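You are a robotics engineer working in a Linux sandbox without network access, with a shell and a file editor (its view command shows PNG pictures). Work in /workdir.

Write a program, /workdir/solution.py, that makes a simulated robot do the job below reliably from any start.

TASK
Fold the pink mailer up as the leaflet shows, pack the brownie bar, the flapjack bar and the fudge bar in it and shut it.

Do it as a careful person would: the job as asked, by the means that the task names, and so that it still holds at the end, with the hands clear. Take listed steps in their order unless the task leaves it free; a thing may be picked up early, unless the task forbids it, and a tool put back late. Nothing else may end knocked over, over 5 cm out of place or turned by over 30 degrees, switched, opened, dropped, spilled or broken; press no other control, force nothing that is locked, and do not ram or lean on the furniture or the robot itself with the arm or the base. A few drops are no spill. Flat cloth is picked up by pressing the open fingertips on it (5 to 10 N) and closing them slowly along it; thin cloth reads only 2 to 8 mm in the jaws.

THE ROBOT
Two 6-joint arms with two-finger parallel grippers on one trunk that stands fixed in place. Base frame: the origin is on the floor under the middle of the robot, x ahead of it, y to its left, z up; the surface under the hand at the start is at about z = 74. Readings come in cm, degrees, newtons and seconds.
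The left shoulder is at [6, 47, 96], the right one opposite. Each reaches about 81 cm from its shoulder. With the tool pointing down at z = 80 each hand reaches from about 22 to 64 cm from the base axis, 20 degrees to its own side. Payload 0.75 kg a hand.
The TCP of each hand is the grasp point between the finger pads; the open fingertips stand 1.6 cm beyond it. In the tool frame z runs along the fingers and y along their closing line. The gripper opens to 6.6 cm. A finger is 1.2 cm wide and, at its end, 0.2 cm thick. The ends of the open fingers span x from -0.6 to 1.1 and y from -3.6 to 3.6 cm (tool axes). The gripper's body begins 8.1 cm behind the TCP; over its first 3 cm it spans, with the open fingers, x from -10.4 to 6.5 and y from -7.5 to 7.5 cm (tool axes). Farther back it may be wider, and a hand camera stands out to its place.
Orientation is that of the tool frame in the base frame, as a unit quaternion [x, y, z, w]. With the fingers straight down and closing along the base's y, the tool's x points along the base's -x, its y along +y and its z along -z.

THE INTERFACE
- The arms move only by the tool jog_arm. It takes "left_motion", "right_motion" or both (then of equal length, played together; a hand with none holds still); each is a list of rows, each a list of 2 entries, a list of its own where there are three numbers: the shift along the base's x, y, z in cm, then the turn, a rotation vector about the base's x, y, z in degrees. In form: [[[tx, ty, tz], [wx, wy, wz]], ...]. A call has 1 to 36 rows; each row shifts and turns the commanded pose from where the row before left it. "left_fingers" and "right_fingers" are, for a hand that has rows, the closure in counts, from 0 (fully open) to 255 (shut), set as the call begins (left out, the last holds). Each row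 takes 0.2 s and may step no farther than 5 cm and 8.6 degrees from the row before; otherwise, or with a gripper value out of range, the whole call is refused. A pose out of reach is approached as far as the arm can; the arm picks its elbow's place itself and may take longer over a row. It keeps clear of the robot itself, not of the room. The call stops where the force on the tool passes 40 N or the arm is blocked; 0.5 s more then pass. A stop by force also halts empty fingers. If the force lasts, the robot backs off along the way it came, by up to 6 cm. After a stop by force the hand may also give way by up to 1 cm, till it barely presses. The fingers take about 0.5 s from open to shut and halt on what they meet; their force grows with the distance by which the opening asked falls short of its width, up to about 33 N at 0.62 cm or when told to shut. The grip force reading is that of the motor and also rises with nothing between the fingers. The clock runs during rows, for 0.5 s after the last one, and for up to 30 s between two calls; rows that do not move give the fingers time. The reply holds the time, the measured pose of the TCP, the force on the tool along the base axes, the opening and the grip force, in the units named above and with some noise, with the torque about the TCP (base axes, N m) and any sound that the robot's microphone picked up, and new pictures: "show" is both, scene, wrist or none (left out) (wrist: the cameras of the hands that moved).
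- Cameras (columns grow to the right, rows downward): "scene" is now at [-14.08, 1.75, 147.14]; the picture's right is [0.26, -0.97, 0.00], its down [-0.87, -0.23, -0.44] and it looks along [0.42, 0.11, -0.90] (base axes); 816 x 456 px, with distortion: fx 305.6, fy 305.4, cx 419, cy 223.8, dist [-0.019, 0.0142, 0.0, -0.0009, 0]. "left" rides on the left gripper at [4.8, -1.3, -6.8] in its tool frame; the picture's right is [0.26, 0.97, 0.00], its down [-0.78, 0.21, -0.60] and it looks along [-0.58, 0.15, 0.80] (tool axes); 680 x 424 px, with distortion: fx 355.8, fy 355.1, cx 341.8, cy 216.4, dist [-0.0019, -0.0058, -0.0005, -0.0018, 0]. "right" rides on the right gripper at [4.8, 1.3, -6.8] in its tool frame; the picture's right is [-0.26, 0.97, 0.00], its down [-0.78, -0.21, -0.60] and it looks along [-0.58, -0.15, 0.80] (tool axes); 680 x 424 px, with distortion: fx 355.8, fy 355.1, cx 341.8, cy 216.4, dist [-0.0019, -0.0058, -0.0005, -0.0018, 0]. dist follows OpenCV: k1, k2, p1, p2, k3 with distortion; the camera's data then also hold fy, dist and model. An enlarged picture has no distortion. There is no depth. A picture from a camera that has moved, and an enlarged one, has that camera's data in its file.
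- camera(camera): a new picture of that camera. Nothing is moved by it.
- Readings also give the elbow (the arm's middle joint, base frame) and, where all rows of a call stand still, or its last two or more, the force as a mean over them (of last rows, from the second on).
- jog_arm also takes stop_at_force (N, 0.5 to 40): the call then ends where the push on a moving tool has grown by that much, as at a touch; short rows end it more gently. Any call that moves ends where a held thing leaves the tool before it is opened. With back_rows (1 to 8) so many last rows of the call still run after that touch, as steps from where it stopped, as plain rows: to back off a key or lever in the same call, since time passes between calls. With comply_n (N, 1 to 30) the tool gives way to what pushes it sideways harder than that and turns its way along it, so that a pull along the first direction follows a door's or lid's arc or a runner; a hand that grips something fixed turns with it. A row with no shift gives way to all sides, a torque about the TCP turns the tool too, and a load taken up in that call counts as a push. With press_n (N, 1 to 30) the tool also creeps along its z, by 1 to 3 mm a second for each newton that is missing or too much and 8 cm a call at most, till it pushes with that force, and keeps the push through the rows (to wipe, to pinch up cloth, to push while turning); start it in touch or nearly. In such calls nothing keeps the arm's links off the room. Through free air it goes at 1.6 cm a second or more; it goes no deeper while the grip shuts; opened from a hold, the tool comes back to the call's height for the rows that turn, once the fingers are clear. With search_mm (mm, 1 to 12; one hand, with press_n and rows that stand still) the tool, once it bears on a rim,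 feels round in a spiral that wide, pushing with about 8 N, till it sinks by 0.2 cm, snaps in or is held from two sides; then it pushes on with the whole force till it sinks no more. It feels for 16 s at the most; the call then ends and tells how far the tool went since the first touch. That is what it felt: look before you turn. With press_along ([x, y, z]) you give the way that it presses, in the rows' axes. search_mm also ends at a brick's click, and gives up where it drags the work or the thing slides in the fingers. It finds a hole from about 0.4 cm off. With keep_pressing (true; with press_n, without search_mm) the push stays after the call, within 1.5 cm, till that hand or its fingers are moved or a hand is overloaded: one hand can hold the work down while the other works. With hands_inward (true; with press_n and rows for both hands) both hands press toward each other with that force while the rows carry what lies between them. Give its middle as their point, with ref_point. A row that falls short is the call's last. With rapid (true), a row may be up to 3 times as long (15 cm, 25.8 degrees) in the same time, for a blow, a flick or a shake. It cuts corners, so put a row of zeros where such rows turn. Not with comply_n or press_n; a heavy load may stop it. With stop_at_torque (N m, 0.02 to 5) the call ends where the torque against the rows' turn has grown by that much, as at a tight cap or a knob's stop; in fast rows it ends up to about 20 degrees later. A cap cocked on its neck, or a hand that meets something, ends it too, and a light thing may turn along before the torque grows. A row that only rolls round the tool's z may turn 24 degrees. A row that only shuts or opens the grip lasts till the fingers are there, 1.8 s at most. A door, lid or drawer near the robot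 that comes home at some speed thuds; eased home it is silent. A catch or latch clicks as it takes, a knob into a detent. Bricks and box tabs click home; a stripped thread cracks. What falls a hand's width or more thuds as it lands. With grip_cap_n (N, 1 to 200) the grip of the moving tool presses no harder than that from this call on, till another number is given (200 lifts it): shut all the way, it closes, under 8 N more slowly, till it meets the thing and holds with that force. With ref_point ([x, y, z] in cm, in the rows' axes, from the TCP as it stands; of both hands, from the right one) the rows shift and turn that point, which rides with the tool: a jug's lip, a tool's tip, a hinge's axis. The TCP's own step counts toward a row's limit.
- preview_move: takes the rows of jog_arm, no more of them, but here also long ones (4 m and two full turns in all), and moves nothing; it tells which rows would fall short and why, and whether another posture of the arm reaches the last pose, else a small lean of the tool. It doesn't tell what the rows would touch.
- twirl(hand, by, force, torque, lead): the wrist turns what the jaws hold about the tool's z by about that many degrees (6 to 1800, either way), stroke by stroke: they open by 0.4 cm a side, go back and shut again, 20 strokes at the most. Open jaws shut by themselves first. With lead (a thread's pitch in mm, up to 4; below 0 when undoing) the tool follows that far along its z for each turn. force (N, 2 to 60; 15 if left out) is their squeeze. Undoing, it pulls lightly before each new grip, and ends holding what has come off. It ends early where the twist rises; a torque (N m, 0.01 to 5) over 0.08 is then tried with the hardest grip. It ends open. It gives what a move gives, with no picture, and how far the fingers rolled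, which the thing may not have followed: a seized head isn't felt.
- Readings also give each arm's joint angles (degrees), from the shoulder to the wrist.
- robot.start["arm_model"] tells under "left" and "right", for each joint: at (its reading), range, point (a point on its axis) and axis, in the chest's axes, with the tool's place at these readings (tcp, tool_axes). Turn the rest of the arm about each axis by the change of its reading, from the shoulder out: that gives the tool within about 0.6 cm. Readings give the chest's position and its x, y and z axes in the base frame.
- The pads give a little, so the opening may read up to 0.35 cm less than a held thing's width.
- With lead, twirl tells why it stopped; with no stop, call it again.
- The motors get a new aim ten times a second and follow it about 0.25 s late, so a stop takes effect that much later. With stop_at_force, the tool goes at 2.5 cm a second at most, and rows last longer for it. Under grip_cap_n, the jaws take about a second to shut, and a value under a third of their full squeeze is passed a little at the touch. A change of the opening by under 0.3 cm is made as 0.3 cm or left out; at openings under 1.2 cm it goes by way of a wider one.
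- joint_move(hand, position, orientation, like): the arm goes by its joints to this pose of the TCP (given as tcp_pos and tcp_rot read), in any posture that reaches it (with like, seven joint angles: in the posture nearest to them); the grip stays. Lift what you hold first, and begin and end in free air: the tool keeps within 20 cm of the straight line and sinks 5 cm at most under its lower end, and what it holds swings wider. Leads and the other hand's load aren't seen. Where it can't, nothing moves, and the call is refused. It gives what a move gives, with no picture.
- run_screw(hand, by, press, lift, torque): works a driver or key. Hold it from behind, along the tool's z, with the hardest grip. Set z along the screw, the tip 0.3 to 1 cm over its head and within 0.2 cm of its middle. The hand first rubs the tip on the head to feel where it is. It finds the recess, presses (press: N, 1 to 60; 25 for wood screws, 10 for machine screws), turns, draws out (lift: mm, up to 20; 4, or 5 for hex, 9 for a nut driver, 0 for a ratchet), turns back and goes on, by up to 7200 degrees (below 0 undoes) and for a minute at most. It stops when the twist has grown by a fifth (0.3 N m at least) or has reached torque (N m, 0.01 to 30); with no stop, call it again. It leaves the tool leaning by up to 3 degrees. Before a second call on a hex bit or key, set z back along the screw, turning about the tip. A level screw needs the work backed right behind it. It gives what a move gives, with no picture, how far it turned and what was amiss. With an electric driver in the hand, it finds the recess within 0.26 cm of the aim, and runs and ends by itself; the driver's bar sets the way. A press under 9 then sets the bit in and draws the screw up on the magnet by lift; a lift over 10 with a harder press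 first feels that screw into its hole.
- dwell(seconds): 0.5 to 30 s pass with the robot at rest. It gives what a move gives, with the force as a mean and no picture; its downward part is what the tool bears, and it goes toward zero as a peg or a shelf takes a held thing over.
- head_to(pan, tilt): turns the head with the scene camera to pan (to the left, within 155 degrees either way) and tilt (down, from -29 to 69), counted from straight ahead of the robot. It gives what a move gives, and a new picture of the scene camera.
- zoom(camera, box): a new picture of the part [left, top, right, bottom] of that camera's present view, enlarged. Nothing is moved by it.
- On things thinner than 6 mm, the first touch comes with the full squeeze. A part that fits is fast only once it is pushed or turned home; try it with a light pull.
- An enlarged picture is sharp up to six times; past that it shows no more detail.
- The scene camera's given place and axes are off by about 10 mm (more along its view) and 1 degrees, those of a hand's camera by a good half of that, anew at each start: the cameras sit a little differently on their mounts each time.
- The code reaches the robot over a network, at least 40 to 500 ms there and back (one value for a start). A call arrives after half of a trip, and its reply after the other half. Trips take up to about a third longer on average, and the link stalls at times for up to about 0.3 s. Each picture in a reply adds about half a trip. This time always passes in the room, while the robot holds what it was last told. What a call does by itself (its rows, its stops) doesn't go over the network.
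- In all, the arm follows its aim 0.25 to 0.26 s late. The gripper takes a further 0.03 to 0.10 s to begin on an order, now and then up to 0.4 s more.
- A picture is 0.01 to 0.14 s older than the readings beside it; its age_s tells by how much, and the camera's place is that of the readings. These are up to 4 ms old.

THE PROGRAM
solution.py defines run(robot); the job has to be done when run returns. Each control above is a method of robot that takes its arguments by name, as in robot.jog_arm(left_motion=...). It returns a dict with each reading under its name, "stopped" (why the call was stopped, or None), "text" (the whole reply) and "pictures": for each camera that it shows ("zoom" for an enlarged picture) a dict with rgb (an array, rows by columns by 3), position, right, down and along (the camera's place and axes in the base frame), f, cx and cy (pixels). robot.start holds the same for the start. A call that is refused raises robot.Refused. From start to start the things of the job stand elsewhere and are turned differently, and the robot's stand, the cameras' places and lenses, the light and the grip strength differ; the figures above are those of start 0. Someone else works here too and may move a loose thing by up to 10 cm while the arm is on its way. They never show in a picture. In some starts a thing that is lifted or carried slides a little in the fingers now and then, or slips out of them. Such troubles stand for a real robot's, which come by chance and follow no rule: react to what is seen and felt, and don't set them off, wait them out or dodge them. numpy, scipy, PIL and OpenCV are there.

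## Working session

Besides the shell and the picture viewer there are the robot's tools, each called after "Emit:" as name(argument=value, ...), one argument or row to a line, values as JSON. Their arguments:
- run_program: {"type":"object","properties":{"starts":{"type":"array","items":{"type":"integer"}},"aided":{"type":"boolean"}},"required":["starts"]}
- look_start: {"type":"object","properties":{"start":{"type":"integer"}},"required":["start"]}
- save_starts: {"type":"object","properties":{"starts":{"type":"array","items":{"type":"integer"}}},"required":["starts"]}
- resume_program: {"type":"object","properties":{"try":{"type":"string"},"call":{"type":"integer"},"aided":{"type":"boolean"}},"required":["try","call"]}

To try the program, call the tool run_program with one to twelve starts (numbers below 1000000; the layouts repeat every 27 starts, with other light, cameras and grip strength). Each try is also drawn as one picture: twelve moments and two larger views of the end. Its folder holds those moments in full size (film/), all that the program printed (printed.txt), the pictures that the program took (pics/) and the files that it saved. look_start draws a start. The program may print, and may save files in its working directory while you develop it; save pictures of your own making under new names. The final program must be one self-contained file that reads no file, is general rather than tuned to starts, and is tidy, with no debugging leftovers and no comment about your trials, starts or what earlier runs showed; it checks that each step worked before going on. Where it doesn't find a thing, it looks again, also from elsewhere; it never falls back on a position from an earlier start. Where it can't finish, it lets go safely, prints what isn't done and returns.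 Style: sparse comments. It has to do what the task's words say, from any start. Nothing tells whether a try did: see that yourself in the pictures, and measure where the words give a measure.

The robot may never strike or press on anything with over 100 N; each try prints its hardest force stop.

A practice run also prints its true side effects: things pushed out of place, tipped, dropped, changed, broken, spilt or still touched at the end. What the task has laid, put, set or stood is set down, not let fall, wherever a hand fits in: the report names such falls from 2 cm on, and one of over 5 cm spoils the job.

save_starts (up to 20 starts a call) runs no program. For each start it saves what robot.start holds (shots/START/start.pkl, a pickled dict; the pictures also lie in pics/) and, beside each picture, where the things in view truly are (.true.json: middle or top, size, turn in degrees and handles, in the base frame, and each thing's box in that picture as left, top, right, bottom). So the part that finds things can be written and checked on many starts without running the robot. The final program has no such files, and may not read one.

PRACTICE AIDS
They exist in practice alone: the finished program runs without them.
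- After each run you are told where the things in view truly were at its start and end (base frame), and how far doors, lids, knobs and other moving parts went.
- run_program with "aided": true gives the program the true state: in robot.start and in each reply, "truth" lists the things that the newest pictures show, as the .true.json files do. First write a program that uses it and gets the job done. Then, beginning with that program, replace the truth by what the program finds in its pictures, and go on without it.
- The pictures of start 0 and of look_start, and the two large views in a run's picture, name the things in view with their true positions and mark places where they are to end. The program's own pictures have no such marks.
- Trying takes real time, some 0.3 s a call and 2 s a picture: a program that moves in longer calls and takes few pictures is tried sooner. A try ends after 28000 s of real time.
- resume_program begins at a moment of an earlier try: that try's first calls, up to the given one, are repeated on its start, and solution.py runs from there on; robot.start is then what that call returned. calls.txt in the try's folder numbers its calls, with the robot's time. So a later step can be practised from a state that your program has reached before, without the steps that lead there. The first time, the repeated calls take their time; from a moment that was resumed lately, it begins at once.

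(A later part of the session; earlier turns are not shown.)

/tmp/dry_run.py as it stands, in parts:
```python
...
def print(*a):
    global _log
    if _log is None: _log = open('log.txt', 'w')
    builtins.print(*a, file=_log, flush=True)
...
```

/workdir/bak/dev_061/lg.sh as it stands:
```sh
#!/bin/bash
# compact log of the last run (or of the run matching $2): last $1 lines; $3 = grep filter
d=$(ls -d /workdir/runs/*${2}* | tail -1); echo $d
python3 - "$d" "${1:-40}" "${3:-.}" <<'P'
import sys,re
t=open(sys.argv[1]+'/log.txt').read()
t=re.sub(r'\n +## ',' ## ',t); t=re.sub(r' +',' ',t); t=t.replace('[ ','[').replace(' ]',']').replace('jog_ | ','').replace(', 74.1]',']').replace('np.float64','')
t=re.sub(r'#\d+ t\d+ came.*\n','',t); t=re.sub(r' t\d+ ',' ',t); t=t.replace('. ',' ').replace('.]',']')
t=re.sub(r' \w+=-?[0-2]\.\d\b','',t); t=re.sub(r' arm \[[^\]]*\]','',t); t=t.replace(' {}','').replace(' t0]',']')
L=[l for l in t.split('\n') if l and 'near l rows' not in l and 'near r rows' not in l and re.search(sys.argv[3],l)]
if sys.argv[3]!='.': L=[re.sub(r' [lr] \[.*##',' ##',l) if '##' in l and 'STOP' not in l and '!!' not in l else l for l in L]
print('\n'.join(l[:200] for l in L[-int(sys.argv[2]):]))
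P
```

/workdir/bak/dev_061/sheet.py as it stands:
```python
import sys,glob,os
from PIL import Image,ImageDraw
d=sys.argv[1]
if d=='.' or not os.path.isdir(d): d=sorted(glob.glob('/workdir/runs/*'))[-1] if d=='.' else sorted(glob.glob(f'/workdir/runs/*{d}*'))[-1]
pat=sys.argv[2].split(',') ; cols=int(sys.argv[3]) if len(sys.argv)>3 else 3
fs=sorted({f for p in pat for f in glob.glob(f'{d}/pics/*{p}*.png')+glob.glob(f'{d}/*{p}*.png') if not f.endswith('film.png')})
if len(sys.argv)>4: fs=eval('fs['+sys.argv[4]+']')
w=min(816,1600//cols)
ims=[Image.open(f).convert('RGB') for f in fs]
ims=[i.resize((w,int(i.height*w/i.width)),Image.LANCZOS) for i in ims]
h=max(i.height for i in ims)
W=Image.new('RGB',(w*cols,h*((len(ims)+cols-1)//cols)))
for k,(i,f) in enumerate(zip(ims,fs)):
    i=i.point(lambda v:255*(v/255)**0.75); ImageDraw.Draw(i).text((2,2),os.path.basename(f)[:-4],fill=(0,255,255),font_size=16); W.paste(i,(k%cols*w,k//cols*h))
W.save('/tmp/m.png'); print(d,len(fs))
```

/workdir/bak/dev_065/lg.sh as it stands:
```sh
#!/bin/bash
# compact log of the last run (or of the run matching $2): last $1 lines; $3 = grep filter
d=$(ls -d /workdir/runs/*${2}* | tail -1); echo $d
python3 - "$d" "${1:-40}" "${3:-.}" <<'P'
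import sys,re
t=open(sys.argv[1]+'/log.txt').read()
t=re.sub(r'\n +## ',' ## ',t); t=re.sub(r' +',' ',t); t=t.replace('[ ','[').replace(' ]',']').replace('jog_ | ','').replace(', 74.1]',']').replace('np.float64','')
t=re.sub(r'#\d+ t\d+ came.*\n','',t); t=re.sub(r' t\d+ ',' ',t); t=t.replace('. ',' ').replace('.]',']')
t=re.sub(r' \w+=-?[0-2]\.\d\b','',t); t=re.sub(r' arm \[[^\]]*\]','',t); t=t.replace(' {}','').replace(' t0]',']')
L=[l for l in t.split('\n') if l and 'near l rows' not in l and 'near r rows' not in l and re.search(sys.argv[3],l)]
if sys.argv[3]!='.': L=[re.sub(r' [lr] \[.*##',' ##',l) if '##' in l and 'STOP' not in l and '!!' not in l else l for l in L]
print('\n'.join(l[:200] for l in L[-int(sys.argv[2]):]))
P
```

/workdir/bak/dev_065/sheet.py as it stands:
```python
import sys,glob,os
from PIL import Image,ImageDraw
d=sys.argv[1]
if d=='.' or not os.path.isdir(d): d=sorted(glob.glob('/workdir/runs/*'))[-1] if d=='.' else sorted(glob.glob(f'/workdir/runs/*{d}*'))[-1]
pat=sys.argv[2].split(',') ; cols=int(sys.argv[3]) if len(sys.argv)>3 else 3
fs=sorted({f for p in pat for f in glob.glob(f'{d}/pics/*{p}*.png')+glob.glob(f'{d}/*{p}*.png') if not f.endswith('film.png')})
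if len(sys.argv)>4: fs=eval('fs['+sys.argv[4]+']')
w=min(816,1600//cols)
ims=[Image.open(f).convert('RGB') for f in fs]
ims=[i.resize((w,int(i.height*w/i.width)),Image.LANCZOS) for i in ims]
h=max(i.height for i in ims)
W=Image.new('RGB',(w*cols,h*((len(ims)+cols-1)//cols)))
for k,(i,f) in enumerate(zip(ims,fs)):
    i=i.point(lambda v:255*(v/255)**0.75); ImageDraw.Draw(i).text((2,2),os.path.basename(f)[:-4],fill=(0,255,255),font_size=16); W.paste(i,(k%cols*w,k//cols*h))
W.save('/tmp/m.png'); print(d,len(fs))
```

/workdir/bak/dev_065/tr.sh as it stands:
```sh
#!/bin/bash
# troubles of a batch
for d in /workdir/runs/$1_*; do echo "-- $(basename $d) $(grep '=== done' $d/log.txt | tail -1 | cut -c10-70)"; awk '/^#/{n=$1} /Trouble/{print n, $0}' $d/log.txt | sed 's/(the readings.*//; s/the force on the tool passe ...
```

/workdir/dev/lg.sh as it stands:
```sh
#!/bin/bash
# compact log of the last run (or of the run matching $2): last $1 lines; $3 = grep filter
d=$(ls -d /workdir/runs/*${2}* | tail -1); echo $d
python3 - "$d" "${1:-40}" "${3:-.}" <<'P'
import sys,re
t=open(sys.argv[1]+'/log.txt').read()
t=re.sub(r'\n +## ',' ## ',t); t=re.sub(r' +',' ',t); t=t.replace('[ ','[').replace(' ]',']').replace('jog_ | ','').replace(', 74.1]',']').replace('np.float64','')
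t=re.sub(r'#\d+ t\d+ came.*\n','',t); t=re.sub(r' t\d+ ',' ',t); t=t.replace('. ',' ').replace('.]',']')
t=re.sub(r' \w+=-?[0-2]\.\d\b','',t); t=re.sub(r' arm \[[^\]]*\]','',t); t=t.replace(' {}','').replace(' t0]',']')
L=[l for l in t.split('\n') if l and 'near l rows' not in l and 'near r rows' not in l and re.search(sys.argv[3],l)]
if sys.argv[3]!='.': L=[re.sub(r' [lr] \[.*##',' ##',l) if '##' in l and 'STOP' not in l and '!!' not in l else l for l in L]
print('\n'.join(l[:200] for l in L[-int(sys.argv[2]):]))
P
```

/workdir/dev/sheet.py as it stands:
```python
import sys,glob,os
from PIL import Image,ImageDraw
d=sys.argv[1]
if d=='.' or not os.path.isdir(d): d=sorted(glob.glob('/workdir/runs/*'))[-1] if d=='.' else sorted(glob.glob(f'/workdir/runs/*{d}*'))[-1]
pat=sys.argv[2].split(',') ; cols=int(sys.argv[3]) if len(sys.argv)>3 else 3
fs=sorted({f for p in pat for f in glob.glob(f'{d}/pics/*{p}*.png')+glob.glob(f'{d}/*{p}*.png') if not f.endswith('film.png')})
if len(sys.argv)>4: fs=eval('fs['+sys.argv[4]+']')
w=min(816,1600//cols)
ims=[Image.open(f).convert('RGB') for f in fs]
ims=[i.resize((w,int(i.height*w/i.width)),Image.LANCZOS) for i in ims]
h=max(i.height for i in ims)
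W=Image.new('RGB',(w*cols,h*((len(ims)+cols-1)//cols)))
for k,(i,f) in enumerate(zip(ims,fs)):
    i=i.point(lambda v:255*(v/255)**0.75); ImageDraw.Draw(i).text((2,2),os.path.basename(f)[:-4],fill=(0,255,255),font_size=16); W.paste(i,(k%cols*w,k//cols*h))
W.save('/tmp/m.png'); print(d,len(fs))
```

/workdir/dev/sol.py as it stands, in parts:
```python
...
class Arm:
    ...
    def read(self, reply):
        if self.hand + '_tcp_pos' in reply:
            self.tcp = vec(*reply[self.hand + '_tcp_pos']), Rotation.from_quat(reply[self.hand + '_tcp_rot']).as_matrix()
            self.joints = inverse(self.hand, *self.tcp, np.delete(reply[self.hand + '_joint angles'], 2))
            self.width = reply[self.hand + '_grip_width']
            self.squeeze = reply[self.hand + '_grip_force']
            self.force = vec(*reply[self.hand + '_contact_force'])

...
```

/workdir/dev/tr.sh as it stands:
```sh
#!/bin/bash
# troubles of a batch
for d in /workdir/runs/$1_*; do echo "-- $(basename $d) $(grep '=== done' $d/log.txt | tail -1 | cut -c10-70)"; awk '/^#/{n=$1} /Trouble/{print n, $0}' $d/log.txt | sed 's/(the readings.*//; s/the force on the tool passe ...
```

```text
truly, at the start (base frame, cm): pink mailer middle [30.0, 3.8, 74.1], turned -83.0 degrees; brownie bar middle [39.4, 37.9, 74.9], turned -100.0 degrees; pink mailer inside top [30.4, 3.9, 74.2], turned -83.0 degrees; flapjack bar middle [40.5, -20.6, 75.0], turned 111.0 degrees; fudge bar middle [53.7, -21.9, 74.8], turned -69.0 degrees; pink mailer right wall top middle [32.0, -12.3, 74.1], turned to -0.0 degrees (shut 90.0, open 0.0); pink mailer right outer wall middle [31.6, -8.9, 74.1], turned to -0.0 degrees (shut 90.0, open 0.0); pink mailer right inner wall middle [32.4, -15.7, 74.1], turned to -0.0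 degrees (shut 90.0, open 0.0); pink mailer right back ear middle [40.6, -7.1, 74.1], turned to 0.0 degrees (shut 90.0, open 0.0); pink mailer right front ear middle [22.4, -9.2, 74.1], turned to -0.0 degrees (shut 90.0, open 0.0); pink mailer left outer wall middle [28.5, 16.5, 74.1], turned to -0.0 degrees (shut 90.0, open 0.0); pink mailer left wall top middle [28.1, 19.9, 74.1], turned to -0.0 degrees (shut 90.0, open 0.0); pink mailer left back ear middle [37.7, 16.9, 74.1], turned to 0.0 degrees (shut 90.0, open 0.0); pink mailer left inner wall middle [27.7, 23.3, 74.1], turned to -0.0 degrees (shut 90.0, open 0.0); pink mailer back wall middle [39.3, 4.9, 74.1], turned to 0.0 degrees (shut 90.0, open 0.0); pink mailer left front ear middle [19.5, 14.7, 74.1], turned to -0.0 degrees (shut 90.0, open 0.0)
truly, at the end (base frame, cm): pink mailer middle [41.4, 0.5, 74.1], turned -91.0 degrees; brownie bar middle [42.4, 42.8, 74.9], turned -41.0 degrees; pink mailer inside top [41.8, 0.5, 74.2], turned -91.0 degrees; flapjack bar middle [30.6, -47.5, 74.8], turned 39.0 degrees; fudge bar middle [42.0, -43.4, 74.8], turned -140.0 degrees; pink mailer left inner wall middle [41.6, 9.6, 77.4], turned to 92.6 degrees (shut 90.0, open 0.0); pink mailer left outer wall middle [41.6, 10.1, 77.3], turned to 89.6 degrees (shut 90.0, open 0.0); pink mailer left front ear middle [38.1, 9.9, 77.3], turned to 89.5 degrees (shut 90.0, open 0.0); pink mailer left wall top middle [41.6, 9.8, 80.5], turned to 87.7 degrees (shut 90.0, open 0.0); pink mailer left back ear middle [45.1, 9.8, 77.3], turned to 89.5 degrees (shut 90.0, open 0.0); pink mailer right inner wall middle [41.2, -17.9, 77.2], turned to 9.3 degrees (shut 90.0, open 0.0); pink mailer front wall middle [35.2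, 0.6, 77.3], turned to 87.3 degrees (shut 90.0, open 0.0); pink mailer back wall middle [47.7, 0.4, 77.3], turned to 87.4 degrees (shut 90.0, open 0.0); pink mailer right wall top middle [41.2, -15.7, 74.7], turned to 35.3 degrees (shut 90.0, open 0.0); pink mailer left lid wing middle [47.9, 11.5, 86.7], turned to 8.8 degrees (shut 90.0, open 0.0); pink mailer lid middle [48.1, 0.4, 86.5], turned to 0.3 degrees (shut 90.0, open 0.0)
truly, parts that move: pink mailer right wall top turns from 90 (shut) to 0 (open) degrees: -0 at the start, -0.3 to 35.3 on the way, 35.3 at the end; pink mailer right outer wall turns from 90 (shut) to 0 (open) degrees: -0 at the start, -0.1 to 4 on the way, 4 at the end; pink mailer right inner wall turns from 90 (shut) to 0 (open) degrees: -0 at the start, -0 to 27.6 on the way, 9.3 at the end; pink mailer right back ear turns from 90 (shut) to 0 (open) degrees: 0 at the start, -20.6 to 172 on the way, 89.5 at the end; pink mailer right front ear turns from 90 (shut) to 0 (open) degrees: -0 at the start, -39.7 to 172 on the way, 78.8 at the end; pink mailer left outer wall turns from 90 (shut) to 0 (open) degrees: -0 at the start, -1.3 to 90.4 on the way, 89.6 at the end; pink mailer left wall top turns from 90 (shut) to 0 (open) degrees: -0 at the start, -0.4 to 102.2 on the way, 87.7 at the end; pink mailer left back ear turns from 90 (shut) to 0 (open) degrees: 0 at the start, -25.9 to 172 on the way, 89.5 at the end
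Traceback (most recent call last):
  File "solution.py", line 1897, in run
    go_on(g)
    ~~~~~^^^
  File "solution.py", line 1889, in go_on
    t=time.time(); c=time.process_time(); f(); print(f'=== done {name} sim {DBG["time"]:.0f} real {time.time()-t:.0f} cpu {time.process_time()-c:.0f}');
                                          ~^^
  File "solution.py", line 1696, in <lambda>
    ('the left side wall', lambda: self.lock_side(left, right)), ('the right side wall', lambda: self.lock_side(right, left)),
                                                                                                 ~~~~~~~~~~~~~~^^^^^^^^^^^^^
  File "solution.py", line 1652, in lock_side
    work(self.crease_side)
    ~~~~^^^^^^^^^^^^^^^^^^
  File "solution.py", line 1646, in work
    self.attempt(action, arm, holder)
    ~~~~~~~~~~~~^^^^^^^^^^^^^^^^^^^^^
  File "solution.py", line 1546, in attempt
    return action(*arguments)
  File "solution.py", line 1255, in crease_side
    self.look(reply, 0.6, [inner] * flat)
                          ~~~~~~~~^~~~~~
TypeError: can't multiply sequence by non-int of type 'numpy.bool'

start 22: the program crashed; ended at 876 s after 400 calls; force stops 0; side effects: none; picture: runs/065_start22/film.png
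truly, at the start (base frame, cm): pink mailer middle [34.3, -6.2, 74.1], turned -113.0 degrees; brownie bar middle [41.7, 41.4, 74.9], turned -107.0 degrees; pink mailer inside top [34.7, -6.4, 74.2], turned -113.0 degrees; flapjack bar middle [48.6, -22.2, 75.0], turned 106.0 degrees; fudge bar middle [54.8, -33.7, 74.8], turned -38.0 degrees; pink mailer right lid wing middle [47.1, -23.8, 74.1], turned to -0.0 degrees (shut 90.0, open 0.0); pink mailer right back ear middle [38.0, -20.9, 74.1], turned to 0.0 degrees (shut 90.0, open 0.0); pink mailer lid middle [51.3, -13.5, 74.1], turned to 0.0 degrees (shut 90.0, open 0.0); pink mailer left front ear middle [30.6, 8.4, 74.1], turned to -0.0 degrees (shut 90.0, open 0.0); pink mailer right wall top middle [27.9, -21.2, 74.1], turned to -0.0 degrees (shut 90.0, open 0.0); pink mailer right inner wall middle [26.6, -24.3, 74.1], turned to -0.0 degrees (shut 90.0, open 0.0); pink mailer tuck flap middle [59.5, -17.0, 74.1], turned to 0.0 degrees (shut 90.0, open 0.0); pink mailer right outer wall middle [29.3, -18.0, 74.1], turned to 0.0 degrees (shut 90.0, open 0.0); pink mailer back wall middle [42.9, -9.9, 74.1], turned to -0.0 degrees (shut 90.0, open 0.0); pink mailer front wall middle [25.8, -2.6, 74.1], turned to 0.0 degrees (shut 90.0, open 0.0); pink mailer left outer wall middle [39.3, 5.5, 74.1], turned to -0.0 degrees (shut 90.0, open 0.0)
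truly, at the end (base frame, cm): pink mailer middle [41.3, 0.4, 74.1], turned -90.0 degrees; brownie bar middle [42.0, 43.2, 74.9], turned -40.0 degrees; pink mailer inside top [41.7, 0.4, 74.2], turned -90.0 degrees; flapjack bar middle [30.8, -47.3, 74.8], turned 40.0 degrees; fudge bar middle [42.5, -42.8, 74.8], turned -140.0 degrees; pink mailer left inner wall middle [41.3, 9.5, 77.4], turned to 92.0 degrees (shut 90.0, open 0.0); pink mailer left outer wall middle [41.3, 10.0, 77.3], turned to 89.6 degrees (shut 90.0, open 0.0); pink mailer left front ear middle [37.8, 9.8, 77.3], turned to 89.5 degrees (shut 90.0, open 0.0); pink mailer left wall top middle [41.3, 9.8, 80.5], turned to 87.5 degrees (shut 90.0, open 0.0); pink mailer left back ear middle [44.8, 9.8, 77.3], turned to 89.5 degrees (shut 90.0, open 0.0); pink mailer right inner wall middle [41.2, -18.1, 77.1], turned to 9.9 degrees (shut 90.0, open 0.0); pink mailer front wall middle [35.0, 0.4, 77.3], turned to 87.0 degrees (shut 90.0, open 0.0); pink mailer back wall middle [47.5, 0.4, 77.3], turned to 87.1 degrees (shut 90.0, open 0.0); pink mailer right wall top middle [41.2, -15.7, 74.7], turned to 32.7 degrees (shut 90.0, open 0.0); pink mailer left lid wing middle [48.1, 11.6, 86.6], turned to -2.3 degrees (shut 90.0, open 0.0); pink mailer lid middle [47.9, 0.4, 86.5], turned to 0.6 degrees (shut 90.0, open 0.0)
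truly, parts that move: pink mailer right lid wing turns from 90 (shut) to 0 (open) degrees: -0 at the start, -0 to -0 on the way, 0 at the end; pink mailer right back ear turns from 90 (shut) to 0 (open) degrees: 0 at the start, -1.3 to 172 on the way, 89.1 at the end; pink mailer lid turns from 90 (shut) to 0 (open) degrees: 0 at the start, -1.8 to 3.2 on the way, 0.6 at the end; pink mailer left front ear turns from 90 (shut) to 0 (open) degrees: -0 at the start, -32 to 172 on the way, 89.5 at the end; pink mailer right wall top turns from 90 (shut) to 0 (open) degrees: -0 at the start, -0.3 to 32.7 on the way, 32.7 at the end; pink mailer right inner wall turns from 90 (shut) to 0 (open) degrees: -0 at the start, -0 to 27.9 on the way, 9.9 at the end; pink mailer tuck flap turns from 90 (shut) to 0 (open) degrees: 0 at the start, 0 to 0.1 on the way, 0.1 at the end; pink mailer right outer wall turns from 90 (shut) to 0 (open) degrees: 0 at the start, -0.1 to 4.1 on the way, 4.1 at the end
Traceback (most recent call last):
  File "solution.py", line 1897, in run
    go_on(g)
    ~~~~~^^^
  File "solution.py", line 1889, in go_on
    t=time.time(); c=time.process_time(); f(); print(f'=== done {name} sim {DBG["time"]:.0f} real {time.time()-t:.0f} cpu {time.process_time()-c:.0f}');
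                                          ~^^
  File "solution.py", line 1696, in <lambda>
    ('the left side wall', lambda: self.lock_side(left, right)), ('the right side wall', lambda: self.lock_side(right, left)),
                                                                                                 ~~~~~~~~~~~~~~^^^^^^^^^^^^^
  File "solution.py", line 1652, in lock_side
    work(self.crease_side)
    ~~~~^^^^^^^^^^^^^^^^^^
  File "solution.py", line 1646, in work
    self.attempt(action, arm, holder)
    ~~~~~~~~~~~~^^^^^^^^^^^^^^^^^^^^^
  File "solution.py", line 1546, in attempt
    return action(*arguments)
  File "solution.py", line 1255, in crease_side
    self.look(reply, 0.6, [inner] * flat)
                          ~~~~~~~~^~~~~~
TypeError: can't multiply sequence by non-int of type 'numpy.bool'

start 24: the program ran to its end; ended at 1231 s after 563 calls; force stops 1, the hardest at 42 N; side effects: none; picture: runs/065_start24/film.png
truly, at the start (base frame, cm): pink mailer middle [31.9, 10.7, 74.1], turned -89.0 degrees; brownie bar middle [52.4, 31.0, 74.9], turned -16.0 degrees; pink mailer inside top [32.3, 10.7, 74.2], turned -89.0 degrees; flapjack bar middle [30.3, -30.9, 74.8], turned 49.0 degrees; fudge bar middle [53.6, -15.0, 74.8], turned 139.0 degrees; pink mailer right inner wall middle [32.2, -8.9, 74.1], turned to 0.0 degrees (shut 90.0, open 0.0); pink mailer left outer wall middle [31.7, 23.5, 74.1], turned to 0.0 degrees (shut 90.0, open 0.0); pink mailer right wall top middle [32.1, -5.6, 74.1], turned to 0.0 degrees (shut 90.0, open 0.0); pink mailer left back ear middle [40.9, 22.9, 74.1], turned to 0.0 degrees (shut 90.0, open 0.0); pink mailer left wall top middle [31.7, 26.9, 74.1], turned to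 0.0 degrees (shut 90.0, open 0.0); pink mailer right outer wall middle [32.1, -2.1, 74.1], turned to 0.0 degrees (shut 90.0, open 0.0); pink mailer right front ear middle [22.9, -1.5, 74.1], turned to -0.0 degrees (shut 90.0, open 0.0); pink mailer left inner wall middle [31.6, 30.3, 74.1], turned to 0.0 degrees (shut 90.0, open 0.0); pink mailer back wall middle [41.2, 10.8, 74.1], turned to -0.0 degrees (shut 90.0, open 0.0); pink mailer left front ear middle [22.6, 22.6, 74.1], turned to -0.0 degrees (shut 90.0, open 0.0); pink mailer left lid wing middle [50.4, 22.1, 74.1], turned to 0.0 degrees (shut 90.0, open 0.0)
truly, at the end (base frame, cm): pink mailer middle [41.0, 0.9, 74.1], turned -88.0 degrees; brownie bar middle [41.5, 5.9, 75.1], turned 2.0 degrees; pink mailer inside top [41.4, 0.9, 74.2], turned -88.0 degrees; pink mailer left wall top middle [40.6, 10.3, 80.5], turned to 88.2 degrees (shut 90.0, open 0.0); pink mailer left front ear middle [37.2, 10.1, 77.2], turned to 89.6 degrees (shut 90.0, open 0.0); pink mailer left outer wall middle [40.6, 10.5, 77.3], turned to 89.6 degrees (shut 90.0, open 0.0); pink mailer left inner wall middle [40.6, 10.0, 77.4], turned to 91.9 degrees (shut 90.0, open 0.0); pink mailer left lid wing middle [40.7, 9.4, 77.9], turned to 96.3 degrees (shut 90.0, open 0.0); pink mailer right wall top middle [41.3, -8.5, 80.5], turned to 88.6 degrees (shut 90.0, open 0.0); pink mailer lid middle [41.0, 0.9, 80.3], turned to 91.5 degrees (shut 90.0, open 0.0); pink mailer front wall middle [34.8, 0.7, 77.3], turned to 89.4 degrees (shut 90.0, open 0.0); pink mailer tuck flap middle [35.1, 0.7, 77.2], turned to 88.1 degrees (shut 90.0, open 0.0)
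truly, parts that move: pink mailer right inner wall turns from 90 (shut) to 0 (open) degrees: 0 at the start, 0 to 106 on the way, 91.5 at the end; pink mailer left outer wall turns from 90 (shut) to 0 (open) degrees: 0 at the start, -1.3 to 90.5 on the way, 89.6 at the end; pink mailer right wall top turns from 90 (shut) to 0 (open) degrees: 0 at the start, -0.5 to 102.9 on the way, 88.6 at the end; pink mailer left back ear turns from 90 (shut) to 0 (open) degrees: 0 at the start, -28.7 to 172 on the way, 89.5 at the end; pink mailer left wall top turns from 90 (shut) to 0 (open) degrees: 0 at the start, -0.4 to 103.1 on the way, 88.2 at the end; pink mailer right outer wall turns from 90 (shut) to 0 (open) degrees: 0 at the start, -0.1 to 90.5 on the way, 89.6 at the end; pink mailer right front ear turns from 90 (shut) to 0 (open) degrees: -0 at the start, -27.5 to 172 on the way, 89.5 at the end; pink mailer left inner wall turns from 90 (shut) to 0 (open) degrees: 0 at the start, 0 to 107 on the way, 91.9 at the end
FAILED the lid is not shut
```

```bash
cd /workdir; dev/tr.sh 065; dev/lg.sh 26 065_start22 | cut -c1-180
```

```text
-- 065_start0 shutting the lid sim 1157 real 358 cpu 6
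-- 065_start12 the left side wall sim 765 real 211 cpu 4
      1 #24 Trouble: the fudge bar has moved
-- 065_start13 the left side wall sim 742 real 259 cpu 8
-- 065_start16 the left side wall sim 808 real 198 cpu 4
      1 #51 Trouble: the flapjack bar has moved
-- 065_start19 the left side wall sim 652 real 183 cpu 4
-- 065_start22 the left side wall sim 790 real 262 cpu 6
      1 #25 Trouble: the brownie bar has moved
-- 065_start24 packing the flapjack bar sim 976 real 59 cpu 2
      1 #563 Trouble FINAL the lid is not shut
-- 065_start5 the left side wall sim 744 real 208 cpu 4
-- 065_start6 the left side wall sim 936 real 447 cpu 8
-- 065_start8 the left side wall sim 771 real 219 cpu 4
/workdir/runs/065_start22
#369 l [-4.27 9.43 4.41] e[0.23 -0.16 0.11] F[6 -9 -5] w0.58/20
#370 l [-2.21 9.18 4.43] e[0.19 -0.15 0.13] F[6 -9 -5] w2.98/0
#371 l [-6.01 9.18 11.6] e[-0.1 -0.15 0.11] F[5 -9 -6] w2.98/0
#373 zoom ## [[41.2, 0.3] 0] rfe=73 rbe=89
 survey [41.12 0.51 -0.18] off [-0.08 0.21 -0.18] (237, 0) B:88
#376 r [-1.31 -19.41 6.01] e[0.19 0.19 0.08] F[2 2 4] w6.60/0 ## [[41.2, 0.3] 0] F=88 B=87 rfe=73 rbe=89 lt=88
 look [0.06 -0.1 -0.33] (23, 0) {'right inner': 0.1} [41.18 0.41 -0.51]
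#377 r [-1.52 -19.61 1.89] e[-0.02 -0.01 0.17] F[-1 2 3] w6.60/0 ## [[41.2, 0.3] 0] F=88 B=87 rfe=73 rbe=89 li=93
 look [-0.12 -0.01 0.33] (26, 0) [41.06 0.4 -0.17]
#378 r [-1.59 -19.64 0.69] e[-0.09 -0.04 -0.04] F[-2 -0 4] w6.60/0
#379 r [-1.54 -19.62 -0.06] e[-0.04 -0.02 0.01] F[-2 -2 24] w6.56/0
#380 r [-1.56 -19.55 -0.06] e[-0.06 0.05 0.01] F[-3 0 24] w6.31/6
#381 r [-1.59 -19.09 1.65] e[-0.09 -0.03 0.12] F[-8 -9 16] w6.24/9
#382 r [-1.49 -19.53 5.95] e[0.01 0.07 0.03] F[1 1 4] w6.60/0 ## [[41.3, 0.4] 0] F=88 B=87 rfe=77 rbe=89 lt=88 ri=7.7
 look [0.1 0.07 0.08] (22, 0) {'right inner': 8.0} [41.16 0.47 -0.1]
#388 l [-1.09 5.03 2.5] e[0.11 0.03 -0] F[-7 8 2] w0.00/26 | r [-3.47 -22.64 4.83] e[-0.17 -0.01 -0.25] F[-7 -2 5] w6.60/0 ## [[41.3, 0.4] 0] F=88 B=87 lfe=90 lbe=90 lo=90 lt=88 li
 look [0.05 -0.04 -0.19] (36, 0) {'right inner': 8.0} [41.21 0.44 -0.28]
#389 l [-1.08 4.99 0.02] e[0.12 -0.01 -0.08] F[-1 0 21] w0.00/26
#390 jog_ (l F22) | r [-3.19 -7.66 10.96] e[0.11 -0.04 0.05] F[-6 -6 2] w6.60/0
#391 jog_ (l F21) | r [-3.22 -4.94 8.69] e[0.08 0.01 0.06] F[-3 -4 5] w6.60/0
#392 jog_ (l F21) | r [-3.25 -16.05 15.16] e[0.05 0.15 0.3] F[6 3 -2] w6.60/0
#393 jog_ (l F21) | r [-4.13 -21.27 17.99] e[0 -0.02 -0.03] F[7 4 -4] w6.60/0
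#394 l [-5.3 6.27 11.59] e[0.16 -0.27 0.21] F[8 -10 -3] w0.00/26
#397 zoom ## [[41.3, 0.4] 0] lfe=90 lbe=90 lo=90 lt=88 li=92 ri=9.9
 survey [41.18 0.66 -0.53] off [-0.12 0.26 -0.53] (219, 14) B:88 ro:11 rt:26 ri:10
#400 l [-1.23 5.19 2.64] e[-0.03 0.19 0.14] F[-7 7 4] w0.00/26 | r [-3.46 -22.82 4.89] e[-0.16 -0.19 -0.2] F[-5 -2 3] w6.60/0 ## [[41.3, 0.4] 0] F=87 B=87 lfe=90 lbe=90 lo=90 lt=88
```

```bash
cd /workdir; cat dev/sw.py | head -30; ls runs/065_start22/pics | grep png | tail -8 | tr '\n' ' '; grep -n "^#388\|^#397\|^#400" -A1 runs/065_start22/log.txt | grep "##" | cut -c1-200; dev/py dev/sheet.py 065_start22 _ 3 -6: ; ls runs/065_start22/film
```

```text
"""sw.py out.png run/sw_N.pkl ... : draws believed (green) and true (blue) mailer, rim points that disagree (red)"""
import sys,pickle
from sol import *
def load(f):
    rgb,l,t,m=pickle.load(open(f,'rb'))
    lens=Lens(l['position'],l['axes'],l['focal'],l['centre'],l['dist'])
    p=Picture(dict(rgb=rgb,position=lens.position,right=lens.axes[:,0],down=lens.axes[:,1],along=lens.axes[:,2],f=lens.focal[0],fy=lens.focal[1],cx=lens.centre[0],cy=lens.centre[1],dist=lens.dist))
    return p,Mailer(*t),Mailer(*m)
def overlay(p,m):
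    im=p.rgb.copy()
    for o in m.outlines().values(): cv2.polylines(im,[np.round(p.lens.project(o)*8).astype(np.int32)],True,(0,255,0),1,cv2.LINE_AA,3)
    _,px,n,sc=open_rim(p,p.lens,m); st=n*np.maximum(0.25*sc,3)[:,None]
    for a,b,c in zip(px,px-st,px+st):
        pi,wi,po,wo=[sample(i,q[None])[0]>.5 for q in (b,c) for i in (p.pink,p.wood)]
        col=(0,0,255) if pi and wo else (255,0,0) if wi and wo else (255,255,0) if pi and po else (0,0,0)
        cv2.circle(im,tuple(a.round().astype(int).tolist()),2,col,-1)
    return im
if __name__=='__main__':
    ims=[overlay(*load(f)[::2]) for f in sys.argv[1:]]
    h=max(i.shape[0] for i in ims); w=max(i.shape[1] for i in ims); ims=[cv2.copyMakeBorder(i,0,h-i.shape[0],0,w-i.shape[1],0) for i in ims]
    ims+=[ims[0]*0]*(len(ims)%2 if len(ims)>1 else 0)
    cv2.imwrite('/tmp/m.png',(np.vstack([np.hstack(ims[k:k+2]) for k in range(0,len(ims),2)]))[...,::-1])
423_right.png 424_right.png 429_right.png 435_left.png 435_right.png 445_zoom.png 448_left.png 448_right.png 381-      ## [[41.3, 0.4, 74.1] 0 t0] F=88 B=87 Lid=0.6 lfe=90 lbe=90 lo=90 lt=88 li=93 ri=7.7 lw=-2.3
390-      ## [[41.3, 0.4, 74.1] 0 t0] Lid=0.6 lfe=90 lbe=90 lo=90 lt=88 li=92 ri=9.9 lw=-2.3
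393-      ## [[41.3, 0.4, 74.1] 0 t0] F=87 B=87 Lid=0.6 lfe=90 lbe=90 lo=90 lt=88 li=92 rt=33 ri=9.9 lw=-2.3
/workdir/runs/065_start22 6
00_0s.png
01_34s.png
02_69s.png
03_91s.png
04_129s.png
05_182s.png
06_255s.png
07_365s.png
08_553s.png
09_648s.png
10_765s.png
11_876s.png
```

```bash
cd /workdir; python3 - <<'E'
from PIL import Image, ImageDraw
fs=['runs/065_start22/pics/%s.png'%n for n in ('435_right','445_zoom','448_right','448_left')]
ims=[Image.open(f).convert('RGB').resize((700,420),Image.LANCZOS) for f in fs]
W=Image.new('RGB',(1400,840))
for k,(i,f) in enumerate(zip(ims,fs)):
    i=i.point(lambda v:255*(v/255)**0.8); ImageDraw.Draw(i).text((2,2),f[5:],fill=(0,255,255),font_size=14); W.paste(i,(k%2*700,k//2*420))
W.save('/tmp/m.png')
E
```

```text
(no output)
```

View /tmp/m.png

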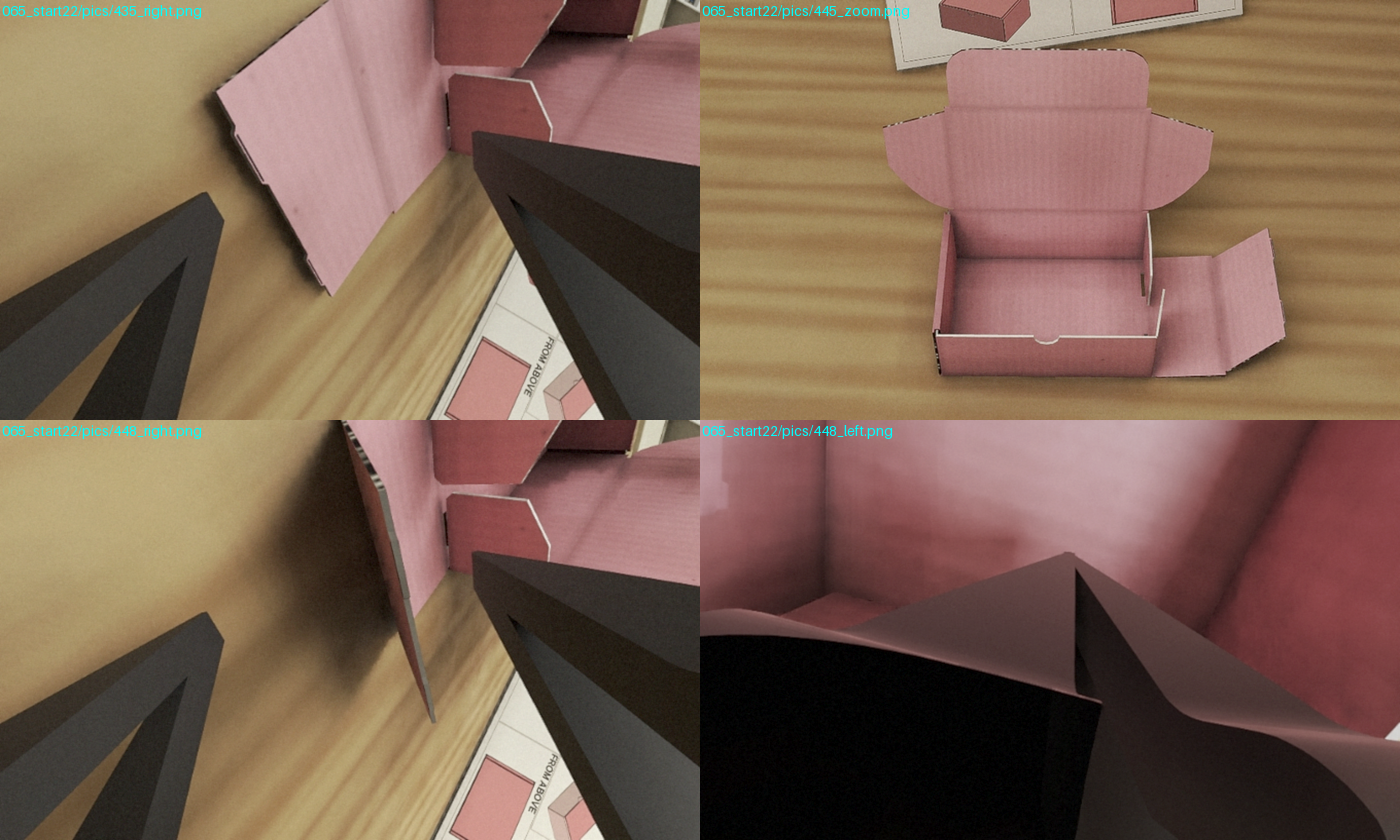

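```bash
cd /workdir; for s in 0 5 6 8 12 13 16 19 22 24; do echo -n "$s: "; python3 - $s <<'E'
import re,sys
L=open(f'/workdir/runs/065_start{sys.argv[1]}/log.txt').read().split('\n'); on=False; out=[]; last=None
for l in L:
    if l.startswith('#'): n=l.split()[0][1:]
    if 'done turning' in l: on=True; out.append('|')
    if 'checkpoint g' in l: out.append('<'+l.split()[2]+'>')
    if 'done the left' in l: out.append('<L>')
    if on and '##' in l:
        v=tuple((re.findall(k+r'=(-?[\d.]+)',l) or ['-'])[0] for k in ('rfe','rbe',' F',' B'))
        if v[:2]!=('-','-') and v!=last: out.append(n+':'+'/'.join(v)); last=v
    if 'done the right' in l: break
print(' '.join(out)[:330])
E
done
```

```text
0: | 282:91/-/89/86 293:91/90/89/86 302:91/90/-/- <gl> 309:91/90/88/85 311:91/90/89/86 322:73/90/88/85 332:73/90/-/- <L> 345:73/90/88/87 351:77/90/88/87 357:79/90/88/87 <gr> 379:97/99/87/- 381:97/98/87/- 383:92/92/87/- 385:90/90/87/- 389:90/90/89/- 397:90/90/89/89
5: | 271:-/100/92/88 277:-/100/92/87 283:88/100/92/87 292:88/100/-/- <gl> 299:88/100/91/87 316:69/100/91/86 326:69/100/-/- <L> 329:69/100/91/87 335:76/100/91/87
6: | 265:94/-/91/86 277:94/102/91/86 286:94/102/-/- <gl> 293:93/102/91/86 303:75/101/91/86 311:75/101/-/- 319:75/101/91/85 329:75/101/90/85 341:75/101/-/- 349:75/101/89/85 362:75/101/89/84 364:75/101/88/84 372:75/101/-/- <L> 385:75/101/88/87 391:77/101/88/87
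8: | 265:93/-/92/85 277:93/90/92/85 286:93/90/-/- <gl> 293:93/90/91/85 295:92/90/91/85 297:92/90/91/86 303:92/90/90/86 310:73/90/88/85 320:73/90/-/- <L> 333:73/90/88/87 339:77/90/88/87
12: | 282:92/-/92/85 294:92/86/92/85 303:92/86/-/- <gl> 310:92/86/91/85 314:92/86/91/86 320:87/86/91/86 327:73/86/91/85 337:73/86/-/- <L> 340:73/86/91/87 346:78/86/91/87
13: | 257:92/-/89/86 275:92/92/89/86 284:92/92/-/- <gl> 293:92/92/89/85 301:92/92/89/86 311:73/92/89/85 313:73/92/88/85 320:73/92/-/- <L> 333:73/92/88/87 339:78/91/88/87
16: | 297:-/100/92/85 298:91/-/92/85 303:-/100/92/85 309:90/100/92/85 318:90/100/-/- <gl> 325:90/100/91/84 327:90/100/91/85 329:90/100/91/86 339:71/100/91/85 349:71/100/-/- <L> 352:71/100/91/87 358:76/100/91/87
19: | 243:92/-/90/86 249:92/-/90/85 255:92/90/90/85 264:92/90/-/- <gl> 271:92/90/90/85 275:92/90/90/86 281:73/90/90/86 290:73/90/-/- <L> 303:73/90/90/87 309:77/90/90/87
22: | 293:92/-/91/85 305:92/-/91/84 311:92/90/91/84 320:92/90/-/- <gl> 336:90/90/90/86 346:90/90/89/86 353:73/89/88/85 363:73/89/-/- <L> 376:73/89/88/87 382:77/89/88/87
24: | 254:90/-/88/86 266:90/90/88/86 275:90/90/-/- <gl> 291:90/90/88/86 305:72/90/88/86 314:72/90/-/- <L> 327:72/90/88/87 333:78/90/88/87 339:79/90/88/87 <gr> 361:92/92/87/- 363:92/90/87/- 365:92/92/87/- 371:90/90/87/- 384:90/90/89/89
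```

```bash
cd /workdir; sed -n '/done turning/,/done the left/p' runs/065_start22/log.txt > /tmp/x.txt; python3 - <<'E'
import re
t=open('/tmp/x.txt').read()
t=re.sub(r'\n +## ',' ## ',t); t=re.sub(r' +',' ',t); t=t.replace('[ ','[').replace(' ]',']').replace('jog_ | ','').replace(', 74.1]',']').replace('. ',' ').replace('.]',']')
t=re.sub(r' e\[[^\]]*\]','',t); t=re.sub(r' t\d+ ',' ',t); t=re.sub(r' \w+=-?[0-2]\.\d\b','',t)
for l in t.split('\n'):
    if 'look' not in l: print(l[:150])
E
```

```text
=== done turning the ears in sim 651 real 253 cpu 8
=== checkpoint 4 at call 290
#293 l [-1.56 19.47 6.06] F[0 0 4] w6.60/0 ## [[41.8, 0.5] -2 t0] F=91 B=85 lfe=92 rfe=92 lbe=100
#294 l [-1.54 19.59 1.72] F[-0 -0 3] w6.60/0 ## [[41.8, 0.5] -2 t0] F=91 B=85 lfe=92 rfe=92 lbe=100
#295 l [-1.49 19.65 0.61] F[0 1 4] w6.60/0
#296 l [-1.47 19.63 -0.04] F[-0 2 22] w6.53/0
#297 l [-1.47 19.5 -0.04] F[-1 2 21] w6.24/6
#298 l [-1.4 19.06 1.63] F[-3 7 13] w6.07/6
#299 l [-1.47 19.58 5.85] F[-3 -0 3] w6.56/0 ## [[41.9, 0.5] -2 t0] F=91 B=85 lfe=92 rfe=92 lbe=100 li=7.5
#300 l [-1.46 19.63 1.62] F[1 -1 4] w6.56/0 ## [[41.9, 0.5] -2 t0] F=91 B=85 lfe=92 rfe=92 lbe=100 li=7.5
#301 l [-1.72 19.9 0.47] F[-7 5 3] w6.56/0
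#302 l [-1.47 19.79 -0.03] F[-5 5 24] w6.49/0
#303 l [-1.42 19.58 -0.04] F[-5 4 22] w6.14/7
#304 l [-1.38 19.03 1.66] F[-7 9 14] w5.98/8
#305 l [-1.41 19.34 6.09] F[1 -1 3] w6.60/0 ## [[42.2, 0.2] -1 t0] F=91 B=84 lfe=92 rfe=92 lbe=100 li=9.8
#311 l [-3.12 22.63 5.12] F[-5 3 4] w6.60/0 | r [-1.55 -4.69 2.58] F[-7 -9 3] w0.00/25 ## [[42.2, 0.2] -1 t0] F=91 B=84 rfe=92 rbe=90 li=9.8
#312 r [-1.32 -4.77 0.06] F[-5 -6 19] w0.00/25
#313 l [-3.35 7.71 10.94] F[-6 7 3] w6.60/0 (r F20)
#314 l [-3.14 4.9 8.82] F[-3 5 6] w6.56/0 (r F20)
#315 l [-3.13 15.98 15.09] F[8 -6 -6] w6.60/0 (r F21)
#316 l [-4.28 21.13 18.14] F[7 -4 -5] w6.60/0 (r F20)
#317 r [-5.53 -6.17 11.72] F[8 9 -3] w0.00/25
#320 zoom ## [[42.2, 0.3] -1 t0] rfe=92 rbe=90 lt=35 li=12
 survey [42.1 0.45 -0.7] off [-0.1 0.15 0.3] (233, 10) lo:46 lt:36 li:15 B:85 F:88
=== checkpoint gl at call 320
#322 r [1.15 -9.06 7.51] F[-6 -8 4] w3.50/0
#323 r [1.57 -9.26 3.58] F[0 1 4] w3.50/0
#324 r [1.53 -9.42 3.34] F[1 0 4] w0.10/16
#325 r [1.12 -9.33 2.66] F[2 1 6] w0.10/16
#326 r [1.01 -9.45 2.35] F[2 4 1] w2.52/0
#327 r [-4.3 -9.35 8.66] F[5 9 -5] w2.52/0
#329 zoom ## [[42.3, 0.2] -2 t0] lt=35 li=12
 survey [42.21 0.35 -1.78] off [-0.09 0.15 0.22] (225, 6) B:88 F:90
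#332 l [-3.41 16.49 5.27] F[-6 3 5] w4.59/0 | r [-1.22 -5.12 2.39] F[-8 -8 3] w0.00/25
#333 r [-1.1 -5.13 0.05] F[-7 -8 21] w0.00/25
#334 l [-3.45 8.55 6.24] F[-1 1 -7] w4.57/0 (r F24)
#335 l [-2.67 7.48 4.89] F[-7 8 4] w4.61/1 (r F24)
#336 zoom ## [[42.4, 0.2] -2 t0] F=90 B=86 lfe=92 rfe=90 lbe=100 rbe=90 lo=90 lt=77 li=25
#337 l [-2 7.71 3.57] F[-5 8 4] w3.89/0 (r F22)
#338 zoom ## [[42.4, 0.2] -2 t0] F=90 B=86 lfe=92 rfe=90 lbe=93 rbe=90 lo=90 lt=95 li=33
#339 l [-1.89 8.04 1.36] F[-3 6 4] w2.99/0 (r F21)
#340 zoom ## [[42.4, 0.1] -2 t0] F=90 B=86 lfe=93 rfe=90 lbe=92 rbe=90 lo=90 lt=102 li=54
#341 l [-1.8 8.68 1.35] F[-2 3 1] w2.09/0 (r F4) STOP stopped in row 4 (left hand): the held thing left the tool; the commanded pose is now the 
#344 l [-1.9 8.32 1.33] F[2 -2 5] w2.09/0 | r [-1.15 -5.03 0.06] F[-1 0 21] w0.00/25
#345 l [-2.5 8.96 2.61] F[6 -12 -7] w2.12/2 (r F20)
#346 zoom ## [[42.4, 0.0] -2 t0] F=89 B=86 lfe=90 rfe=90 lbe=90 rbe=90 lo=89 lt=90 li=78
#347 r [-5.45 -6.47 11.57] F[8 10 -3] w0.00/25
#349 l [-2.12 9.01 2.34] F[-2 3 0] w0.83/0 STOP stopped in row 4 (left hand): the held thing left the tool; the commanded pose is now the 
#351 l [-2.1 9.2 2.32] F[1 -1 3] w0.83/0
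#352 l [-2.1 9.21 2.3] F[1 -1 4] w0.83/0
#353 zoom ## [[43.1, 0.2] -2 t0] F=88 B=85 lfe=90 rfe=73 lbe=90 rbe=89 lo=90 lt=74 li=104
#354 l [-2.09 9.22 2.3] F[5 -7 0] w0.56/16
#355 zoom ## [[43.1, 0.1] -2 t0] F=88 B=85 lfe=90 rfe=73 lbe=90 rbe=89 lo=90 lt=73 li=108
#356 l [-2.07 9.18 2.27] F[-4 3 17] w0.56/16
#357 l [-2.08 9.15 2.12] F[-4 2 19] w0.58/16 heard:click, click HEARD heard: click, click
#358 l [-2.24 9 2.17] F[7 -6 -4] w0.58/16
#359 l [-2.29 9.17 2.21] F[-1 1 -6] w1.56/0
#360 l [-2.14 8.51 2.91] F[-3 5 1] w6.60/0
#361 l [-4.9 8.51 11.43] F[5 -5 -5] w6.60/0
#363 zoom ## [[42.8, -0.2] -2 t0] rfe=73 rbe=89 lt=88
 survey [42.7 0.07 -2.3] off [-0.1 0.27 -0.3] (238, 13) lo:90 lt:93 li:102 B:88 F:88
=== done the left side wall sim 790 real 262 cpu 6
```

```bash
cd /workdir; sed -n '316,320p;346,353p' runs/065_start22/calls.txt | tr '\n' ';'; echo; for s in 1 2 9 10 15 17 18 24; do echo -n "$s: "; python3 - $s <<'E'
import re,sys
L=open(f'/workdir/runs/063_start{sys.argv[1]}/log.txt').read().split('\n'); on=False; out=[]; last=None
for l in L:
    if l.startswith('#'): n=l.split()[0][1:]
    if 'done turning' in l: on=True; out.append('|')
    if 'checkpoint g' in l: out.append('<'+l.split()[2]+'>')
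    if 'done the left' in l: out.append('<L>')
    if on and '##' in l:
        v=tuple((re.findall(k+r'=(-?[\d.]+)',l) or ['-'])[0] for k in ('rfe',))
        if v[0]!='-' and v!=last: out.append(n+':'+'/'.join(v)); last=v
    if 'done the right' in l: break
print(' '.join(out)[:200])
E
done; ls runs/065_start22/pics | grep zoom.png | tail -12 | tr '\n' ' '; grep -n "def close_side" -A24 bak/dev_061/p6_walls.py | tail -16
```

```text
316 723.1 s jog_arm;317 726.2 s jog_arm;318 727.6 s joint_move;319 729.4 s joint_move;320 729.5 s zoom;346 769.6 s zoom;347 772.8 s jog_arm;348 774.6 s joint_move;349 776.6 s jog_arm;350 777.4 s joint_move;351 778.2 s jog_arm;352 778.9 s jog_arm;353 779.0 s zoom;
1: 
2: 
9: 
10: | 295:89 <gl> 335:88 355:87
15: | 315:93 335:90 <gl> <L> <gr>
17: 
18: | 244:91 250:90 <gl> 321:89 <L> <gr>
24: | 272:90 <gl> 354:89 <L> <gr>
333_zoom.png 365_zoom.png 374_zoom.png 381_zoom.png 383_zoom.png 385_zoom.png 392_zoom.png 399_zoom.png 401_zoom.png 409_zoom.png 420_zoom.png 445_zoom.png 163-        self.press(holds, 20)
164-        self.move({arm: poses(SIDE_RAISE)}, step=1.2, free=True)
165-        self.fold({outer: 90})
166-        self.clicks = 0
167-        for width, stages in itertools.groupby(SIDE_CLOSE, lambda stage: stage[3]):
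168-            if width == SIDE_CLOSE[-1][3]:
169-                self.let_go(holder, by=9)
170-                self.park(holder)
171-            self.move({arm: poses(stages)}, widths={arm: width}, step=0.8)
172-            self.fold({top: 90, inner: 90})
173-        self.move({arm: poses([(9.75, 1.8, 0, 0.6)])}, widths={arm: 0}, rest=5, grip_cap_n=20)
174-        snap(self, (0, 6 * arm.side, 4))
175-        for force in (10, 17, 24):
176-            if self.clicks < 2:
177-                self.move({arm: poses([(9.75, 1.2, 0, 0.6, force)])}, step=0.2)
178-        self.move({arm: poses([(10.25, 1.8, 0, 1.6)])}, widths={arm: 1.6}, grip_cap_n=200)
```

```bash
cd /workdir; python3 - <<'E'
from PIL import Image, ImageDraw
fs=['runs/065_start22/pics/%s_zoom.png'%n for n in ('381','383','385','392','399','401')]
ims=[Image.open(f).convert('RGB') for f in fs]; ims=[i.crop((int(i.width*.12),int(i.height*.25),int(i.width*.88),i.height)).resize((530,330),Image.LANCZOS) for i in ims]
W=Image.new('RGB',(1590,660))
for k,(i,f) in enumerate(zip(ims,fs)):
    i=i.point(lambda v:255*(v/255)**0.8); ImageDraw.Draw(i).text((2,2),f[5:],fill=(0,255,255),font_size=14); W.paste(i,(k%3*530,k//3*330))
W.save('/tmp/m.png')
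E
```

```text
(no output)
```

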